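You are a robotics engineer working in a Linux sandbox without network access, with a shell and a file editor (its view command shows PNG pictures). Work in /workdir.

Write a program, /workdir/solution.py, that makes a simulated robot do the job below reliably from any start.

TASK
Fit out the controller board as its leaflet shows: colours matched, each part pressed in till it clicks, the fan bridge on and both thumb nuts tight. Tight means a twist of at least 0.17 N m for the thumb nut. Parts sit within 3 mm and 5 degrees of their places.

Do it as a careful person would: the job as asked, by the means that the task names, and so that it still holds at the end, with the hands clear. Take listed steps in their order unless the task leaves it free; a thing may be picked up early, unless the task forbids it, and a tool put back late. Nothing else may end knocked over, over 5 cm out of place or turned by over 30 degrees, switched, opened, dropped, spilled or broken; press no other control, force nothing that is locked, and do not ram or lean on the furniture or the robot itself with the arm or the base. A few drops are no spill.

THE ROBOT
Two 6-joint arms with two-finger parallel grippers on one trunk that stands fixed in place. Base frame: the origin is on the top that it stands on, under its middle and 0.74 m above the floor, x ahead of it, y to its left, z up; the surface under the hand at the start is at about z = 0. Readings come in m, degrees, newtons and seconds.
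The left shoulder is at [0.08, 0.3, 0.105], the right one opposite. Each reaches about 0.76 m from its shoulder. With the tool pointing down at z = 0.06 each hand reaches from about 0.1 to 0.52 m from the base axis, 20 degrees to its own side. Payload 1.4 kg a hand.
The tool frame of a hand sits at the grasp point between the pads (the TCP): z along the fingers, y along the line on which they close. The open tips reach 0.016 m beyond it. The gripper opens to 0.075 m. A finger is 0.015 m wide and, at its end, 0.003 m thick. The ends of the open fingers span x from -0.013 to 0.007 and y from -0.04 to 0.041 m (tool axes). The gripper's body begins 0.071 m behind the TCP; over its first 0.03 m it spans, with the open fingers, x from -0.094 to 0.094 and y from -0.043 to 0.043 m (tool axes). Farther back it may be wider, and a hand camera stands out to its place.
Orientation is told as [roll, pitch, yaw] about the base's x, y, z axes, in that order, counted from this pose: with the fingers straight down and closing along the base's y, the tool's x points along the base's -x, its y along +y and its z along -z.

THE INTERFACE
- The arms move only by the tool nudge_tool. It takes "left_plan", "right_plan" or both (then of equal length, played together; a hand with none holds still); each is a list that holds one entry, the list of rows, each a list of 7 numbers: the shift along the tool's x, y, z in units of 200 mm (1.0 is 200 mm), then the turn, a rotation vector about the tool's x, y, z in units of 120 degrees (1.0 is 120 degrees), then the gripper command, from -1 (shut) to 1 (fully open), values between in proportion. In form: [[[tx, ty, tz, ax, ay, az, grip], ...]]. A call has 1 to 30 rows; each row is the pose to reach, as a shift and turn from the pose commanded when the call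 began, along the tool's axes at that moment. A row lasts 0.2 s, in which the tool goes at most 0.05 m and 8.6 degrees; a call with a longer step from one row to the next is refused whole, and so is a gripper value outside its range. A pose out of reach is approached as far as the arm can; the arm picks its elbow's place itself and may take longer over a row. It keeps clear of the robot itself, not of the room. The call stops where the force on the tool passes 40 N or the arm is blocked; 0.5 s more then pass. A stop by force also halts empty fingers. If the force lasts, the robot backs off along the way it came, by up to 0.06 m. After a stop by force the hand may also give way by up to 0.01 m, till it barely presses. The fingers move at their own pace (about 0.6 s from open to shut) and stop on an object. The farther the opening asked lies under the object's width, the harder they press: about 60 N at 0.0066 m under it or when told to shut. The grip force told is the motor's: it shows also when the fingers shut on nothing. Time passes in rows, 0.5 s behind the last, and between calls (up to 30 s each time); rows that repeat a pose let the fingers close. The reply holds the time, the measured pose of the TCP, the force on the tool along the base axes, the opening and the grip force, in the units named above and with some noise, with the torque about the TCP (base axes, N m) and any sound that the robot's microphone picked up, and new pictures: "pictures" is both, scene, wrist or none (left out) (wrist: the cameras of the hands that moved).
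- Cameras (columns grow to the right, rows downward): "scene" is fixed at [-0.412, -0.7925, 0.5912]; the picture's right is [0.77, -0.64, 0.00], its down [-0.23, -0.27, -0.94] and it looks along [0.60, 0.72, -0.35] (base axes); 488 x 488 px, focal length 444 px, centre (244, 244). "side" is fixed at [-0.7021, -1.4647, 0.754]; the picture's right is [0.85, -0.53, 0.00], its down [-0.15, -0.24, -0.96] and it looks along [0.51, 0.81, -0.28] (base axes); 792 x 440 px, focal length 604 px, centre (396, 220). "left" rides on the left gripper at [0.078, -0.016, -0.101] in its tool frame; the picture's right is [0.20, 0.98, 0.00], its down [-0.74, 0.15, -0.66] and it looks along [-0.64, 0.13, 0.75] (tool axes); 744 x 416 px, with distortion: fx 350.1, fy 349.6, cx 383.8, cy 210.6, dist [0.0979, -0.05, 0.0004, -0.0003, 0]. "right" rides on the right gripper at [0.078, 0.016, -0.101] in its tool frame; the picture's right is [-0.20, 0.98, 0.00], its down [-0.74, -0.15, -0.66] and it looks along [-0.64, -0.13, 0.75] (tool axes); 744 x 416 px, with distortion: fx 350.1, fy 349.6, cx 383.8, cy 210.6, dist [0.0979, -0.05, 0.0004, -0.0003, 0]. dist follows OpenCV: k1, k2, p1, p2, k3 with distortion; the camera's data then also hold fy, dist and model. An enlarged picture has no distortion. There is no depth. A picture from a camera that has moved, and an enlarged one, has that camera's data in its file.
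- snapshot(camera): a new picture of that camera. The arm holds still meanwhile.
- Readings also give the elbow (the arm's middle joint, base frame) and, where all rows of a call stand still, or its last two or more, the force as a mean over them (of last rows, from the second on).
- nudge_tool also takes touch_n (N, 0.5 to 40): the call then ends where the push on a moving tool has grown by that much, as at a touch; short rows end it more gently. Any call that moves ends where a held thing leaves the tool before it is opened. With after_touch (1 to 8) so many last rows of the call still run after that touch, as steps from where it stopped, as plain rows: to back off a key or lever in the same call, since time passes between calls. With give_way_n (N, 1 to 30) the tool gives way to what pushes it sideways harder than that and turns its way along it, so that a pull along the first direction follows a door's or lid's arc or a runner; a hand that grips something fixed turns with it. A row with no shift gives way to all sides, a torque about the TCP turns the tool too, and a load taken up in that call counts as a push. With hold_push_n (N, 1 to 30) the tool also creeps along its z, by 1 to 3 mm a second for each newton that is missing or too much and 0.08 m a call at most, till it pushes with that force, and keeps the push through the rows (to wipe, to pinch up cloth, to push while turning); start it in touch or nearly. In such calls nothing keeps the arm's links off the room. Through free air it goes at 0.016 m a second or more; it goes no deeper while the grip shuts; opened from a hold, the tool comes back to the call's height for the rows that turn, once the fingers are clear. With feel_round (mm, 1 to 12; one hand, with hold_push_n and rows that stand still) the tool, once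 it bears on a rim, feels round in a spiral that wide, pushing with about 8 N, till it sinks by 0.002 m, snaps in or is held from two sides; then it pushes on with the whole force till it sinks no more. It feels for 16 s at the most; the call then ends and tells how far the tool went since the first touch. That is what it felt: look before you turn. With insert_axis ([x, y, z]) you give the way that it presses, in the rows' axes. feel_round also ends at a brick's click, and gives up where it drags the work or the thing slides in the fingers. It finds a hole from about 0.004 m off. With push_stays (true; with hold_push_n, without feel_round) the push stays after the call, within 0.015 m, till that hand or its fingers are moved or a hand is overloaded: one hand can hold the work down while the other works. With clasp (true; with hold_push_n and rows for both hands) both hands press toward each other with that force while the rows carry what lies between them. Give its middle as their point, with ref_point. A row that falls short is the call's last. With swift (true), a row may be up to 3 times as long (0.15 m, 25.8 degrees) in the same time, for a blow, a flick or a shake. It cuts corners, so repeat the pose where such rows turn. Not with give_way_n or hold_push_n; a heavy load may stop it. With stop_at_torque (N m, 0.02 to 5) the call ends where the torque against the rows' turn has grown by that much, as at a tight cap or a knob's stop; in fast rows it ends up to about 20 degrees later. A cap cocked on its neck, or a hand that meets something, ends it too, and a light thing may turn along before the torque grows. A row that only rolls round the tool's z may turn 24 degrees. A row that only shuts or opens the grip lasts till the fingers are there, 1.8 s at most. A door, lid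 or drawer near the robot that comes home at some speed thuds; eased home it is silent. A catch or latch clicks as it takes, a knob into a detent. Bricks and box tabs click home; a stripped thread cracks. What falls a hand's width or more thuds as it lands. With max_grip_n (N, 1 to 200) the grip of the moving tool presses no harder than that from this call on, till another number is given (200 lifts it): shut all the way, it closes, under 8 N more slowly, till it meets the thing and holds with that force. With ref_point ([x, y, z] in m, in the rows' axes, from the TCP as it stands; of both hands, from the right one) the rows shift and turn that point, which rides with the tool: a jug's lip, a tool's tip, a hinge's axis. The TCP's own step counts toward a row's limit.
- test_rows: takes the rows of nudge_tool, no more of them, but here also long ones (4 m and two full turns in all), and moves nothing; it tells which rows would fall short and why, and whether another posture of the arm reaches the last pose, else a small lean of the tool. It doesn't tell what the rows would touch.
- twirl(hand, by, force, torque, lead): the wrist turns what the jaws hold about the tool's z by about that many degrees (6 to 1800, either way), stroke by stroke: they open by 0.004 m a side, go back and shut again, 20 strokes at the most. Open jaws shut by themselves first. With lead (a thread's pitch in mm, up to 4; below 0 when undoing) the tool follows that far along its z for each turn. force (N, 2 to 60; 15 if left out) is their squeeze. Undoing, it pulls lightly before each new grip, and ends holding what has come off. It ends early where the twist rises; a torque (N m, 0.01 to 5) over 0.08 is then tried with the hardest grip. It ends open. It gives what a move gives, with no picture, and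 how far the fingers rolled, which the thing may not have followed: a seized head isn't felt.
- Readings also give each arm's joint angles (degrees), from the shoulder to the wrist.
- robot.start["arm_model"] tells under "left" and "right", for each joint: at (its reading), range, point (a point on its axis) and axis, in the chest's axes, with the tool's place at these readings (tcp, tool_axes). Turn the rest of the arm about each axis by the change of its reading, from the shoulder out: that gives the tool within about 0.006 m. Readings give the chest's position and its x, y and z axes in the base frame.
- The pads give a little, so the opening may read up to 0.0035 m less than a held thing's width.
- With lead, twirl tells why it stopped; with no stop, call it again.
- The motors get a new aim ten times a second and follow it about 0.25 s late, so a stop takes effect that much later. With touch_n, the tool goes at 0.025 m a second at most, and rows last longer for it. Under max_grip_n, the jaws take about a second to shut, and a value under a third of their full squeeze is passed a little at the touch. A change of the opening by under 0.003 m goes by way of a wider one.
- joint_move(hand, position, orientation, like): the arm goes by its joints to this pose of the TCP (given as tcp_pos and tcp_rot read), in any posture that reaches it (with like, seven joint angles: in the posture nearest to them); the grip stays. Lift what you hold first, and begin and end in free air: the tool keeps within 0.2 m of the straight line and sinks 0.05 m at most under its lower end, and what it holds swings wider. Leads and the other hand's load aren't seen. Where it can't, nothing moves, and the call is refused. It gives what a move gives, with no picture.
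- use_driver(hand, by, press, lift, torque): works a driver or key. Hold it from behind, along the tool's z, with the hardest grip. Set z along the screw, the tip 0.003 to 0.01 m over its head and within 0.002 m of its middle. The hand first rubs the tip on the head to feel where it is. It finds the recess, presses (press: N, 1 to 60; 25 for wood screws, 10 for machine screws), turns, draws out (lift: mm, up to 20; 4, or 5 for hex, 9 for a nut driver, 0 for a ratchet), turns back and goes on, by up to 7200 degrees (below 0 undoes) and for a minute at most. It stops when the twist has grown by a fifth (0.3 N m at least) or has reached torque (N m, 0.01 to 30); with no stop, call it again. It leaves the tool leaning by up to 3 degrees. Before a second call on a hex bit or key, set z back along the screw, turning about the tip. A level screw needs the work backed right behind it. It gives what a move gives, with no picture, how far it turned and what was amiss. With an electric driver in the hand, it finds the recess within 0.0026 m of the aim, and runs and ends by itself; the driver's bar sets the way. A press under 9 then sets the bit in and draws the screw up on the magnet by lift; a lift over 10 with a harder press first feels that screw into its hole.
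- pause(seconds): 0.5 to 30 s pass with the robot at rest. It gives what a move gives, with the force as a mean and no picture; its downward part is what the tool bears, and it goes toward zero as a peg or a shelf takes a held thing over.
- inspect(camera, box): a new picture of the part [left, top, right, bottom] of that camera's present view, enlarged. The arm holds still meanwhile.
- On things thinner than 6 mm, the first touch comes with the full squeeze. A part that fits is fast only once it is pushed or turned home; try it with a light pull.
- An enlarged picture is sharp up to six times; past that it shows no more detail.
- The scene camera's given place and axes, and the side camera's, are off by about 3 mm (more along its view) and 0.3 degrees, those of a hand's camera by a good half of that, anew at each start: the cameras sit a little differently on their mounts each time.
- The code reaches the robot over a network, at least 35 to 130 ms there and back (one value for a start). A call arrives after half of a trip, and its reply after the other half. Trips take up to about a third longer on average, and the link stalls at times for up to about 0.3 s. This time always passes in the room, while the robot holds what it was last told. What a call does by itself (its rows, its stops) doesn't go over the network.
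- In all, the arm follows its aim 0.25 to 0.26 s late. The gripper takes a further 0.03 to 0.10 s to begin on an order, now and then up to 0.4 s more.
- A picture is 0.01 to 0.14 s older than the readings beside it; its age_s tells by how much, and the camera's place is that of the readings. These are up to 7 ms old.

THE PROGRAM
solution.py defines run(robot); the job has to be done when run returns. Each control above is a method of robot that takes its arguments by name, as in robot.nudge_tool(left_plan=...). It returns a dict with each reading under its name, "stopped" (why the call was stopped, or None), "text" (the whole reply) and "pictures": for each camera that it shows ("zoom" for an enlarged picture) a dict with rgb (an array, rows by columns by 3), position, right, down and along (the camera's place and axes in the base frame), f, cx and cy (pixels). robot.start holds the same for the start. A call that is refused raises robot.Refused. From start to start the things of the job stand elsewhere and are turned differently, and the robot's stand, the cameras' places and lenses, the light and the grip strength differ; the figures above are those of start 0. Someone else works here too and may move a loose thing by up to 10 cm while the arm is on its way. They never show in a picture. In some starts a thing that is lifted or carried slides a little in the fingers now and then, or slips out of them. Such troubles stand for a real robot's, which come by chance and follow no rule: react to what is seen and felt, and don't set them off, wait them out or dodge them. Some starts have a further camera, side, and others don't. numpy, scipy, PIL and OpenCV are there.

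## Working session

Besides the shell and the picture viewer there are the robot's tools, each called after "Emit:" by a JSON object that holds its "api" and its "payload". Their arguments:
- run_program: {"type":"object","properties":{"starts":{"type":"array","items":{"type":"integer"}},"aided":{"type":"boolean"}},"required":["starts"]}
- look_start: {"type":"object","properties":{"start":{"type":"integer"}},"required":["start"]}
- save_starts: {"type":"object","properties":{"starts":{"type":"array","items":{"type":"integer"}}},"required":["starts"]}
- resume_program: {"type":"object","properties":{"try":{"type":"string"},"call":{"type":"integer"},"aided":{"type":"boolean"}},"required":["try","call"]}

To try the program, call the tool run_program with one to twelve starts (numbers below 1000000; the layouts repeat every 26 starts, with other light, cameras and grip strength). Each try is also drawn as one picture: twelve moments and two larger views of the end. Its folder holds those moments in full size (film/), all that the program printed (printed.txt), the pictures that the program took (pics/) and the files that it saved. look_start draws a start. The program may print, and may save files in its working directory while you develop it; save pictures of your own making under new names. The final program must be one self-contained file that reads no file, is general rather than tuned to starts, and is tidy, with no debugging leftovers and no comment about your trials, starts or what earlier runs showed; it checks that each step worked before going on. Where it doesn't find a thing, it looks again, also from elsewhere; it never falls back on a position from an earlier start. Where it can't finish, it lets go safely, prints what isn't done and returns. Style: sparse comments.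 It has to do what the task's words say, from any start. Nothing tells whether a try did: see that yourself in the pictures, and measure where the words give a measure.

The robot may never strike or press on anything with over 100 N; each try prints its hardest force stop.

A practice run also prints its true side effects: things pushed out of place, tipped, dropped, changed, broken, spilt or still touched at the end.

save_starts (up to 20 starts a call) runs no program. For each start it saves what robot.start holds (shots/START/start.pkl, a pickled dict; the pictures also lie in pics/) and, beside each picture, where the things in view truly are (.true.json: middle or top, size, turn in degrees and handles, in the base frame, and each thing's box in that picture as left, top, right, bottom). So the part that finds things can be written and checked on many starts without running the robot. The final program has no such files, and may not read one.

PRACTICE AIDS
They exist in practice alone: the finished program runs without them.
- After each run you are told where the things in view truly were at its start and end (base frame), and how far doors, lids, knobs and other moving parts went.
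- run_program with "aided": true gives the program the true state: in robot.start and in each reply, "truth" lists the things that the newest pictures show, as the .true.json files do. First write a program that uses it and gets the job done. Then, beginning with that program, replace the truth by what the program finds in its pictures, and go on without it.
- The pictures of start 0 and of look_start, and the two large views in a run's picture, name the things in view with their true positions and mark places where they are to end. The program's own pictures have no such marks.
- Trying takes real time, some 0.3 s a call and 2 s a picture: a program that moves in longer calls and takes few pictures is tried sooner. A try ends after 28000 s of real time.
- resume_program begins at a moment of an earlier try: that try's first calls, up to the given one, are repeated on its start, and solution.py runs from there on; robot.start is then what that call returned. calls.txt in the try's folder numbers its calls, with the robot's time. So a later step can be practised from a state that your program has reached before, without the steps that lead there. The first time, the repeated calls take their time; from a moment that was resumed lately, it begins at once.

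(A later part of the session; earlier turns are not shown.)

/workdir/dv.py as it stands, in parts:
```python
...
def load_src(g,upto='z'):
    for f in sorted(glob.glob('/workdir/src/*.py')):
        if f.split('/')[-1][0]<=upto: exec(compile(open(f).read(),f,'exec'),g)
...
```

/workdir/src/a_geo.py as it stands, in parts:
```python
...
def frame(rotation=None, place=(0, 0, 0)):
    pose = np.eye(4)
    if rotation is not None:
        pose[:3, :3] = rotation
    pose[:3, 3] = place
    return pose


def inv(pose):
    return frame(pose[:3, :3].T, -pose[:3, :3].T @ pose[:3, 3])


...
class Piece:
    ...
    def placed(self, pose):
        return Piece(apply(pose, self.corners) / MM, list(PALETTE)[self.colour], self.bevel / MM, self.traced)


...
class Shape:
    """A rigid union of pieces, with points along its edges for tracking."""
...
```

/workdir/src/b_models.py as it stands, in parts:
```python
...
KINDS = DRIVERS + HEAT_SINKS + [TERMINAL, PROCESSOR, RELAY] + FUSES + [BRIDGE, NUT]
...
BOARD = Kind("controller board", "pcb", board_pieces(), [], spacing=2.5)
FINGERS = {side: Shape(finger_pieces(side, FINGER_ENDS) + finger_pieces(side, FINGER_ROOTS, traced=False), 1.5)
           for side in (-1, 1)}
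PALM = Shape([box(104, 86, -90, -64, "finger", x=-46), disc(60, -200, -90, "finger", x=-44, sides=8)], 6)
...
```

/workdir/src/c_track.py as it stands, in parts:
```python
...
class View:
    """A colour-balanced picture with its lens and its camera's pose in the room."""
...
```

Emit:
{"api": "run_program", "payload": {"starts": [27,28,29,30]}}

```text
start 27: the program ran to its end; ended at 801 s after 361 calls; force stops 0; side effects: none; picture: runs/040_start27/film.png
truly, at the start (base frame, m): fan bridge middle [0.428, -0.075, 0.007], turned -88.0 degrees; red driver module middle [0.235, 0.098, 0.011], turned 141.0 degrees; red heat sink middle [0.479, 0.092, 0.009], turned 81.0 degrees; blue driver module middle [0.197, -0.044, 0.011], turned -85.0 degrees; blue heat sink middle [0.483, 0.15, 0.009], turned 48.0 degrees; yellow driver module middle [0.491, -0.099, 0.011], turned 59.0 degrees; yellow heat sink middle [0.502, 0.198, 0.009], turned 2.0 degrees; purple driver module middle [0.188, -0.11, 0.011], turned -30.0 degrees; purple heat sink middle [0.418, 0.174, 0.009], turned 151.0 degrees; terminal block middle [0.153, -0.353, 0.011], turned -175.0 degrees; terminal block middle [0.149, -0.271, 0.011], turned 129.0 degrees; terminal block middle [0.195, -0.239, 0.011], turned 93.0 degrees; terminal block middle [0.381, -0.298, 0.011], turned 80.0 degrees; processor module middle [0.495, -0.004, 0.01], turned -118.0 degrees; relay middle [0.5, -0.314, 0.016], turned 90.0 degrees; red fuse middle [0.612, -0.357, 0.015], turned -109.0 degrees
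truly, at the end (base frame, m): fan bridge middle [0.428, -0.075, 0.007], turned -88.0 degrees; red driver module middle [0.368, -0.027, 0.03], turned -53.0 degrees; red heat sink middle [0.479, 0.092, 0.009], turned 81.0 degrees; blue driver module middle [0.197, -0.044, 0.011], turned -85.0 degrees; blue heat sink middle [0.483, 0.15, 0.009], turned 48.0 degrees; yellow driver module middle [0.491, -0.099, 0.011], turned 59.0 degrees; purple driver module middle [0.188, -0.11, 0.011], turned -30.0 degrees; purple heat sink middle [0.418, 0.174, 0.009], turned 151.0 degrees; terminal block middle [0.153, -0.353, 0.011], turned -175.0 degrees; terminal block middle [0.149, -0.271, 0.011], turned 129.0 degrees; terminal block middle [0.293, -0.051, 0.023], turned -65.0 degrees; processor module middle [0.495, -0.004, 0.01], turned -118.0 degrees; relay middle [0.5, -0.314, 0.016], turned 90.0 degrees; red fuse middle [0.315, -0.138, 0.026], turned -90.0 degrees; blue fuse middle [0.209, -0.387, 0.015], turned -167.0 degrees; yellow fuse middle [0.217, -0.163, 0.015], turned 174.0 degrees
Not done: red driver module dropped on purpose
Not done: red heat sink the red driver module is missing

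start 28: the program ran to its end; ended at 759 s after 318 calls; force stops 0; side effects: none; picture: runs/040_start28/film.png
truly, at the start (base frame, m): fan bridge middle [0.466, -0.027, 0.007], turned -89.0 degrees; red driver module middle [0.175, -0.002, 0.011], turned -17.0 degrees; red heat sink middle [0.413, 0.105, 0.009], turned -54.0 degrees; blue driver module middle [0.212, 0.091, 0.011], turned -121.0 degrees; blue heat sink middle [0.349, 0.121, 0.009], turned 37.0 degrees; yellow driver module middle [0.204, -0.061, 0.011], turned -26.0 degrees; yellow heat sink middle [0.312, 0.09, 0.009], turned -166.0 degrees; purple driver module middle [0.387, 0.175, 0.011], turned -99.0 degrees; purple heat sink middle [0.154, -0.112, 0.009], turned -73.0 degrees; terminal block middle [0.413, -0.179, 0.011], turned -69.0 degrees; terminal block middle [0.231, -0.212, 0.011], turned -105.0 degrees; terminal block middle [0.107, -0.12, 0.011], turned 111.0 degrees; terminal block middle [0.398, -0.288, 0.011], turned 37.0 degrees; processor module middle [0.41, 0.049, 0.01], turned -103.0 degrees; relay middle [0.447, 0.175, 0.016], turned -144.0 degrees; red fuse middle [0.221, -0.379, 0.015], turned -113.0 degrees
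truly, at the end (base frame, m): fan bridge middle [0.466, -0.027, 0.007], turned -89.0 degrees; red driver module middle [0.367, -0.031, 0.023], turned -90.0 degrees; red heat sink middle [0.372, -0.031, 0.039], turned -90.0 degrees; blue driver module middle [0.212, 0.091, 0.011], turned -121.0 degrees; blue heat sink middle [0.349, 0.121, 0.009], turned 37.0 degrees; yellow driver module middle [0.204, -0.061, 0.011], turned -26.0 degrees; yellow heat sink middle [0.312, 0.09, 0.009], turned -166.0 degrees; purple driver module middle [0.387, 0.175, 0.011], turned -99.0 degrees; purple heat sink middle [0.154, -0.112, 0.009], turned -73.0 degrees; terminal block middle [0.413, -0.179, 0.011], turned -69.0 degrees; terminal block middle [0.231, -0.212, 0.011], turned -105.0 degrees; terminal block middle [0.271, -0.031, 0.023], turned -90.0 degrees; terminal block middle [0.398, -0.288, 0.011], turned 37.0 degrees; processor module middle [0.41, 0.049, 0.01], turned -103.0 degrees; relay middle [0.447, 0.175, 0.016], turned -144.0 degrees; red fuse middle [0.315, -0.138, 0.026], turned -90.0 degrees

start 29: the program ran to its end; ended at 699 s after 293 calls; force stops 0; side effects: none; picture: runs/040_start29/film.png
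truly, at the start (base frame, m): fan bridge middle [0.432, -0.077, 0.007], turned -97.0 degrees; red driver module middle [0.503, 0.047, 0.011], turned 175.0 degrees; red heat sink middle [0.331, 0.193, 0.009], turned -163.0 degrees; blue driver module middle [0.221, 0.006, 0.011], turned -159.0 degrees; blue heat sink middle [0.389, 0.161, 0.009], turned 130.0 degrees; yellow driver module middle [0.255, 0.082, 0.011], turned 50.0 degrees; yellow heat sink middle [0.225, -0.105, 0.009], turned 46.0 degrees; purple driver module middle [0.164, 0.02, 0.011], turned 43.0 degrees; purple heat sink middle [0.168, -0.036, 0.009], turned -23.0 degrees; terminal block middle [0.153, -0.249, 0.011], turned 175.0 degrees; terminal block middle [0.21, -0.188, 0.011], turned 133.0 degrees; terminal block middle [0.375, -0.406, 0.011], turned -144.0 degrees; terminal block middle [0.233, -0.274, 0.011], turned -85.0 degrees; processor module middle [0.475, 0.123, 0.01], turned 136.0 degrees; relay middle [0.465, -0.357, 0.016], turned 85.0 degrees; red fuse middle [0.357, -0.278, 0.015], turned 68.0 degrees
truly, at the end (base frame, m): fan bridge middle [0.432, -0.077, 0.007], turned -97.0 degrees; red driver module middle [0.503, 0.047, 0.011], turned 175.0 degrees; blue driver module middle [0.367, -0.077, 0.023], turned -90.0 degrees; blue heat sink middle [0.357, -0.053, 0.022], turned 84.0 degrees; yellow driver module middle [0.255, 0.082, 0.011], turned 50.0 degrees; yellow heat sink middle [0.225, -0.105, 0.009], turned 46.0 degrees; purple driver module middle [0.164, 0.02, 0.011], turned 43.0 degrees; purple heat sink middle [0.168, -0.036, 0.009], turned -23.0 degrees; terminal block middle [0.153, -0.249, 0.011], turned 175.0 degrees; terminal block middle [0.271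, -0.077, 0.023], turned -90.0 degrees; terminal block middle [0.375, -0.406, 0.011], turned -144.0 degrees; terminal block middle [0.233, -0.274, 0.011], turned -85.0 degrees; processor module middle [0.475, 0.123, 0.01], turned 136.0 degrees; relay middle [0.315, -0.096, 0.028], turned -90.0 degrees; red fuse middle [0.357, -0.278, 0.015], turned 68.0 degrees; blue fuse middle [0.301, -0.271, 0.015], turned 171.0 degrees
Not done: blue heat sink there is no way to grasp it

start 30: the program ran to its end; ended at 872 s after 370 calls; force stops 0; side effects: none; picture: runs/040_start30/film.png
truly, at the start (base frame, m): fan bridge middle [0.439, -0.07, 0.007], turned -88.0 degrees; red driver module middle [0.463, 0.135, 0.011], turned -118.0 degrees; blue driver module middle [0.507, -0.001, 0.011], turned -82.0 degrees; blue heat sink middle [0.288, 0.127, 0.009], turned 76.0 degrees; yellow driver module middle [0.506, 0.054, 0.011], turned 83.0 degrees; yellow heat sink middle [0.379, 0.211, 0.009], turned -176.0 degrees; purple driver module middle [0.215, -0.056, 0.011], turned -1.0 degrees; purple heat sink middle [0.177, -0.167, 0.009], turned 169.0 degrees; terminal block middle [0.393, -0.301, 0.011], turned -8.0 degrees; terminal block middle [0.132, -0.151, 0.011], turned 15.0 degrees; terminal block middle [0.226, -0.193, 0.011], turned 36.0 degrees; terminal block middle [0.516, -0.181, 0.011], turned -20.0 degrees; processor module middle [0.389, 0.095, 0.01], turned 41.0 degrees; relay middle [0.41, -0.261, 0.016], turned -172.0 degrees; red fuse middle [0.55, -0.366, 0.015], turned 0.0 degrees; blue fuse middle [0.231, -0.125, 0.005], turned -2.0 degrees
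truly, at the end (base frame, m): fan bridge middle [0.439, -0.07, 0.007], turned -88.0 degrees; red driver module middle [0.463, 0.135, 0.011], turned -118.0 degrees; red heat sink middle [0.28, 0.162, 0.009], turned -30.0 degrees; blue driver module middle [0.367, -0.077, 0.023], turned -90.0 degrees; blue heat sink middle [0.372, -0.077, 0.039], turned 90.0 degrees; yellow driver module middle [0.506, 0.054, 0.011], turned 83.0 degrees; purple driver module middle [0.215, -0.056, 0.011], turned -1.0 degrees; purple heat sink middle [0.177, -0.167, 0.009], turned 169.0 degrees; terminal block middle [0.393, -0.301, 0.011], turned -8.0 degrees; terminal block middle [0.271, -0.077, 0.023], turned -90.0 degrees; terminal block middle [0.226, -0.193, 0.011], turned 36.0 degrees; terminal block middle [0.516, -0.181, 0.011], turned -20.0 degrees; processor module middle [0.389, 0.095, 0.01], turned 41.0 degrees; relay middle [0.315, -0.096, 0.028], turned -90.0 degrees; red fuse middle [0.55, -0.366, 0.015], turned 0.0 degrees; blue fuse middle [0.231, -0.125, 0.005], turned -2.0 degrees
```

```bash
cd /workdir; for s in 27 28 29 30; do echo == $s; grep -v "refused\|CHECK\|press\|entered\|sight\|examine\|would\|  reach\|calib" runs/040_start$s/log.txt | grep -v "^\[[0-9]* [0-9]*s [0-9]*\]     " | sed 's/^\[\([0-9]*\) [0-9]*s [0-9]*\]/\1/; s/array//g; s/ driver module/ dr/; s/  */ /g' | grep -v "views\|on purpose" | cut -c1-130 | head -70; done
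```

```text
== 27
81 stock [('blue fuse', 0.6, 1.0), ('fan bridge', 0.59, 1.0), ('terminal block', 0.59, 0.0)] 20
81 plan red dr right (0, 1, -1, 0, 0, 0) final True cost 0.3
88 picked [ 0.4 -0.9 -0.5] gap 0.0318 w 0.033
93 NOTE dropped red dr [-72.1 52.1 24.2] 0.0001
106 strays [(([352.5, -25.5, 42. ]), 0.29)]
112 NOTE perched 2 red dr 0.33 0.26 [-74.3 41.3 25. ] [0.67, 0.63, 0.39]
169 stock [('blue fuse', 0.6, 1.0), ('fan bridge', 0.59, 1.0), ('terminal block', 0.59, 0.0)] 19
213 stock [] 19
213 NOT FITTED the red dr is missing
213 plan red fuse right (0, 0, 1, -30, 0, 0) final True cost 2.0
220 picked [ 0.7 0.6 -0.5] gap 0.0078 w 0.009
225 NOTE dropped red fuse [54.2 -6.7 13.1] 0.0001
238 strays [(([ 326.3, -151.7, 33. ]), 0.4), (([361.5, -19.5, 33. ]), 0.08)]
249 NOTE perched 4 red fuse 0.67 0.69 [56.1 9.6 15.7] [-0.0, 0.94, 0.34]
249 plan red fuse right (0, 0, 1, -60, 0, 0) final False cost 3.7
251 follow 5 0.9211 [-1.1 -1.3 0.1 0. -0. -0.4]
255 picked [ 1.2 -0.4 0.4] gap 0.0079 w 0.009
264 plan red fuse right (0, 0, 1, 0, 0, 0) final True cost 0.1
268 picked [ 0.3 -0.1 0.7] gap 0.0079 w 0.009
277 plan terminal block right (0, 1, -1, 0, 0, 0) final True cost 0.1
282 picked [ 0.2 -0.6 -0.9] gap 0.0128 w 0.0139
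287 NOTE dropped terminal block [-56.9 -32.6 15.9] 0.0
300 strays [(([ 347.6, -190.5, 24. ]), 0.11), (([274.8, -71. , 54. ]), 0.1), (([277.7, -47. , 24. ]), 0.09), (([334.4, -1.6, 27. ]
309 NOTE perched 11 terminal block 0.06 0.16 [103.4 41.7 11. ] [0.85, 0.08, -0.51]
316 NOTE perched 12 terminal block 0.13 0.22 [-28.5 -44.4 42.3] [-0.84, 0.0, -0.55]
320 found again [ 367.5 -292. 10.6] 0.6124 1.0
330 plan terminal block left (0, 0, 1, 30, 0, 0) final True cost 8.6
335 TROUBLE terminal block Failed('the fingers met something')
342 plan terminal block right (0, 1, -1, 0, 0, 0) final True cost 0.5
346 picked [ 0. -0.1 0.3] gap 0.0126 w 0.0139
359 seat terminal block 2 0.93 198
359 seat red fuse 2 0.91 151
361 END 394 MB 258 cpu s
== 28
81 stock [('fan bridge', 0.72, 1.0), ('terminal block', 0.57, 1.0), ('terminal block', 0.55, 1.0)] 20
81 plan red dr right (0, 1, -1, 0, 0, 0) final True cost 0.3
86 picked [ 0.2 0.7 -0.4] gap 0.0318 w 0.033
90 NOTE dropped red dr [-50.8 45.8 12.7] 0.0317
93 rival 0.1 0.1
98 plan red dr right (0, 1, -1, 0, 0, 0) final True cost 0.3
102 plan red dr left (0, 1, -1, 50, 0, 0) final False cost 4.9
106 follow 4 0.9144 [-0.5 0.1 -0.4 0. -0. 0. ]
110 picked [-0.2 0.2 0.7] gap 0.0316 w 0.033
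122 plan red dr right (0, 1, -1, 0, 0, 0) final True cost 0.3
128 picked [-0.4 0.2 0.6] gap 0.0316 w 0.033
138 plan red heat sink left (0, 1, 1, -10, 0, 0) final True cost 0.3
145 picked [-0.1 0.1 0.1] gap 0.0129 w 0.014
149 NOTE dropped red heat sink [-38.6 68. 28.3] 0.0001
161 strays [(([381.2, -67.8, 21. ]), 0.94)]
168 NOTE perched 10 red heat sink 0.87 0.78 [-38.9 69.9 8.4] [-0.01, 0.0, 1.0]
168 plan red heat sink right (0, 1, 1, 0, 0, 0) final True cost 0.4
170 follow 11 0.7391 [ 1. 0.7 -0.1 0. 0. 0.2]
172 picked [-0.2 -0.1 1.2] gap 0.0129 w 0.014
175 rival 0.45 0.45
177 POP True
184 seat red dr 2 0.89 342
184 seat red heat sink 2 0.8 261
188 AGAIN red dr right True
195 AGAIN red heat sink right False
196 plan red fuse right (0, 1, 1, 0, 0, 0) final True cost 0.1
202 picked [-0.3 -0.2 0.2] gap 0.0279 w 0.0288
206 NOTE dropped red fuse [ 51.1 -24.3 19.2] 0.0
215 strays [(([ 281.3, -153.8, 33. ]), 0.24)]
221 NOTE perched 14 red fuse 0.71 0.66 [ 49.8 -24.2 14.6] [-0.01, -0.0, 1.0]
221 plan red fuse right (0, 0, 1, 0, 0, 0) final True cost 0.1
224 follow 15 0.8113 [-1.1 -0.7 0. 0. -0. -0.2]
226 picked [0.2 0.7 0.5] gap 0.0083 w 0.009
237 plan terminal block right (0, 0, -1, 10, 0, 0) final True cost 0.1
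243 picked [-0.6 0.8 0.5] gap 0.022 w 0.0228
249 NOTE dropped terminal block [-65.3 -48.1 25.9] 0.0
261 strays [(([262.2, 29.4, 18. ]), 0.31), (([258.8, -6.6, 45. ]), 0.1), (([324.7, -16.3, 30. ]), 0.08), (([345.8, -7.5, 21. ]), 0
267 NOTE perched 19 terminal block 0.64 0.32 [-143.7 -54.1 -3.4] [0.02, 0.74, -0.68]
267 plan terminal block left (0, 0, 1, -115, 0, 0) final False cost 10.1
269 follow 20 0.3744 [-0.6 2.7 -0.1 0. 0. 2.6]
271 picked [ 0.4 0.2 -0.9] gap 0.0218 w 0.0228
274 rival 0.36 0.36
280 plan terminal block left (0, 0, 1, -65, 0, 0) final False cost 4.6
283 follow 23 0.8756 [ 0.2 -0.2 0.1 0. 0. 0.6]
285 picked [ 0.6 -0.8 1. ] gap 0.022 w 0.0228
296 plan terminal block left (0, 1, 1, 0, 0, 0) final True cost 0.1
301 picked [ 0.7 -0.2 0.2] gap 0.0127 w 0.0139
317 seat red dr 2 0.88 347
317 seat red heat sink 2 0.86 257
317 seat terminal block 2 0.91 197
317 seat red fuse 2 0.95 170
318 END 399 MB 164 cpu s
== 29
80 stock [('terminal block', 0.6, -1.0), ('terminal block', 0.56, 1.0), ('fan bridge', 0.54, 1.0)] 20
80 plan blue dr right (0, 1, -1, 0, 0, 0) final True cost 0.3
84 picked [0.3 1.2 0.1] gap 0.032 w 0.033
88 NOTE dropped blue dr [-27.2 27.8 24.3] 0.0
97 strays [(([343.7, -56.2, 27. ]), 0.33), (([ 336.2, -182.1, 30. ]), 0.03)]
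103 NOTE perched 2 blue dr 0.8 0.89 [-46.4 30.6 13.3] [0.45, 0.0, 0.9]
105 plan blue dr left (0, 1, 1, 15, 0, 0) final False cost 3.5
109 follow 3 0.8071 [-0.8 0.3 -0.5 0. 0. -0.1]
112 picked [-0.2 -0.1 -0.9] gap 0.032 w 0.033
122 plan blue dr right (0, 1, -1, 10, 0, 0) final True cost 0.5
128 picked [ 0.4 0.5 -0.3] gap 0.0318 w 0.033
138 plan blue heat sink left (0, 1, 1, -20, 0, 0) final True cost 1.0
144 picked [-0.1 0.2 0.1] gap 0.013 w 0.014
148 NOTE dropped blue heat sink [-42.2 43. 36.1] 0.0
160 strays [(([346.7, -56.2, 21. ]), 0.75), (([ 345.5, -158.2, 39. ]), 0.04)]
167 NOTE perched 9 blue heat sink 0.74 0.9 [-47.2 33.7 9.4] [-0.52, 0.85, 0.0]
167 TROUBLE blue heat sink Failed('there is no way to grasp it')
167 TROUBLE blue heat sink Failed('there is no way to grasp it')
167 TROUBLE blue heat sink Failed('there is no way to grasp it')
167 TROUBLE blue heat sink Failed('there is no way to grasp it')
167 TROUBLE blue heat sink Failed('there is no way to grasp it')
167 TROUBLE blue heat sink Failed('there is no way to grasp it')
167 TROUBLE blue heat sink Failed('there is no way to grasp it')
167 TROUBLE blue heat sink Failed('there is no way to grasp it')
167 TROUBLE blue heat sink Failed('there is no way to grasp it')
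167 NOT FITTED there is no way to grasp it
167 plan relay right (0, 0, -1, 0, 0, 0) final True cost 0.1
169 plan relay right (0, 1, -1, -10, 0, 0) final True cost 0.3
175 picked [ 0.1 0.5 -0.4] gap 0.0249 w 0.026
180 NOTE dropped relay [-7. -9.2 14.5] 0.0001
189 strays [(([ 321.8, -131. , 36. ]), 0.79)]
195 NOTE perched 12 relay 0.83 0.83 [16.9 9.5 17.5] [-0.02, -0.93, -0.36]
195 plan relay right (0, 0, 1, 120, 0, 0) final False cost 9.4
197 follow 13 0.7546 [-0.3 -1.6 0.1 -0. -0. -0.1]
199 picked [0. 0.7 0.4] gap 0.0251 w 0.026
211 plan relay right (0, 1, 1, -60, 0, 0) final False cost 3.9
215 follow 16 0.8812 [2.2 1.3 0. 0. 0. 0.3]
217 picked [0. 0. 1.1] gap 0.0249 w 0.026
229 plan relay right (0, 0, -1, 0, 0, 0) final True cost 0.1
234 picked [-0.2 0.8 0.2] gap 0.0252 w 0.026
245 plan terminal block right (0, 1, -1, 0, 0, 0) final True cost 0.1
248 plan terminal block right (0, 1, -1, 0, 0, 0) final True cost 0.1
254 picked [0.1 0.1 0.2] gap 0.013 w 0.0139
259 NOTE dropped terminal block [-24.8 -66.7 25.2] 0.0
268 strays [(([244.5, -70. , 27. ]), 0.07), (([ 348. , -200.3, 24. ]), 0.07), (([241.3, -91. , 57. ]), 0.06), (([350.3, -8.3, 21. 
274 NOTE perched 23 terminal block 0.77 0.9 [-27.1 -67.3 10.5] [-0.0, 0.01, 1.0]
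274 plan terminal block right (0, 1, -1, 0, 0, 0) final True cost 0.1
276 follow 24 0.822 [-0.1 -1.9 0. -0. 0. 0. ]
279 picked [ 0. 0.4 -1. ] gap 0.013 w 0.0139
291 seat blue dr 2 0.9 511
291 seat terminal block 2 0.81 246
291 seat relay 2 0.97 378
293 END 397 MB 185 cpu s
== 30
80 stock [('blue fuse', 0.84, -0.0)] 20
80 plan blue dr right (0, 0, -1, -20, 0, 0) final True cost 2.8
86 picked [-0.2 0.3 0.1] gap 0.0219 w 0.023
90 NOTE dropped blue dr [-13.7 34.5 30. ] 0.0002
103 strays [(([352.2, -88.8, 39. ]), 0.16), (([ 345.7, -157.7, 36. ]), 0.02)]
112 NOTE perched 2 blue dr 0.78 0.89 [-15.2 31.5 17.7] [0.0, -0.0, 1.0]
112 plan blue dr right (0, 0, -1, 0, 0, 0) final True cost 0.3
115 follow 3 0.9001 [-0.2 0.1 0.4 -0. -0. -0.1]
117 picked [-0.5 -0.6 0.3] gap 0.0221 w 0.023
125 plan blue heat sink right (0, 0, 1, 0, 0, 0) final True cost 0.2
131 picked [0.2 0.7 0.3] gap 0.0129 w 0.014
136 NOTE dropped blue heat sink [-20.5 44.4 34.1] 0.0003
148 strays [(([406.3, -80.2, 63. ]), 0.04)]
150 found again [490.9 -75.4 8.5] 0.7704 1.0
158 plan blue heat sink left (0, 0, -1, 120, 0, 0) final False cost 19.0
163 follow 7 0.434 [-1.1 0.5 0. -0.1 -0. 0.1]
166 TROUBLE blue heat sink Failed('the fingers met something')
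174 plan blue heat sink right (0, 0, 1, -130, 0, 0) final False cost 25.5
177 follow 10 0.922 [ 1.3 -0.8 0. -0. 0. -0.6]
181 picked [0.6 0.1 0.9] gap 0.0127 w 0.014
193 plan blue heat sink left (0, 0, 1, -60, 0, 0) final False cost 4.4
197 follow 13 0.1281 [ 0.3 -0.1 -0. 0. 0. 5.1]
199 picked [ 1.3 -0.2 0.3] gap 0.0129 w 0.014
211 plan blue heat sink right (0, 0, 1, 0, 0, 0) final True cost 0.1
219 picked [-0.3 0.6 0.2] gap 0.0127 w 0.014
227 plan relay right (0, 0, -1, 0, 0, 0) final True cost 0.1
232 picked [ 0.3 0.3 -0.6] gap 0.0249 w 0.026
237 NOTE dropped relay [ 9.9 -24.2 16. ] 0.0002
249 strays [(([ 318.9, -127.5, 33. ]), 0.39), (([349.6, -34.8, 21. ]), 0.03)]
258 NOTE perched 20 relay 0.87 0.9 [25.9 1.8 18.2] [-0.81, -0.31, 0.5]
258 plan relay right (0, 1, 1, -40, 0, 0) final False cost 4.0
261 follow 21 0.9526 [-2.5 0.1 0.3 -0. 0. -0. ]
263 picked [0.5 0.3 0.4] gap 0.0248 w 0.026
273 plan relay right (0, 0, -1, 0, 0, 0) final True cost 0.1
277 picked [-0.6 0.3 -0.1] gap 0.0251 w 0.026
289 plan terminal block right (0, 1, -1, 10, 0, 0) final True cost 0.1
294 picked [-0.1 0.2 0.5] gap 0.0129 w 0.0139
299 NOTE dropped terminal block [-29.3 -41.6 20.1] 0.0002
308 strays [(([286.4, -67.3, 30. ]), 0.13), (([331.8, -10.6, 30. ]), 0.1), (([ 348.5, -196.8, 27. ]), 0.1), (([ 303.9, -127.4, 24.
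314 NOTE perched 27 terminal block 0.7 0.82 [-42.9 -30.7 6.7] [-0.0, -1.0, -0.05]
316 plan terminal block left (0, 0, -1, -105, 0, 0) final False cost 10.4
320 follow 28 0.89 [-1.4 0.3 0. 0. 0. -0.3]
323 picked [ 0.5 -0.6 0.6] gap 0.0219 w 0.0228
333 plan terminal block left (0, 0, -1, -60, 0, 0) final False cost 4.3
335 follow 31 0.7546 [ 0.8 1.6 0.1 -0. -0. -0.2]
337 picked [0. 0.2 0.3] gap 0.0218 w 0.0228
349 plan terminal block right (0, 1, -1, 0, 0, 0) final True cost 0.1
355 picked [ 0.4 0.1 -0.1] gap 0.013 w 0.0139
368 seat blue dr 2 0.91 343
368 seat blue heat sink 2 0.87 249
368 seat terminal block 2 0.82 254
368 seat relay 2 0.95 378
370 END 399 MB 182 cpu s
```

```bash
cd /workdir && cat > vw.py <<'EOF'
from dv import *
import sys
def dev(*a): pass
load_src(globals(),'j')
K={k.name:k for k in KINDS}
def load(run):
    f=open(glob.glob(f'/workdir/runs/{run}*')[0]+'/views.pkl','rb'); out=[]
    while True:
        try: out.append(pickle.load(f))
        except EOFError: return out
def mk(v):
    pic=dict(v['picture']); pic['rgb']=cv2.imdecode(pic['rgb'],1); T=v['camera']@inv(v['raw'])@v['tool']
    grip=[(FINGERS[s],T@frame(place=Y*s*v['gap']/2)) for s in FINGERS]+[(PALM,T)]
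    return View(pic,v['camera'],v['gains'],grip)
def known(r):
    return [(Shape(BOARD.shape.pieces+[p.placed(P) for n,P in r['fitted'] for p in K[n].shape.pieces],2.0),r['board'])]
if __name__=='__main__':
    rows=[]
    for a in sys.argv[1:]:
        run,n=a.split(':'); r=[r for r in load(run) if r['n']==int(n)][0]
        I=[cv2.resize(np.clip(mk(v).image,0,255).astype(np.uint8)[...,::-1],(520,291),interpolation=cv2.INTER_AREA) for v in r['views']]
        rows.append(np.hstack(I+[I[0]*0]*(3-len(I))))
    cv2.imwrite('v/a.png',np.vstack(rows))
EOF
python vw.py 040_start27:106 040_start27:112 040_start27:300 040_start29:167
```

```text
(no output)
```

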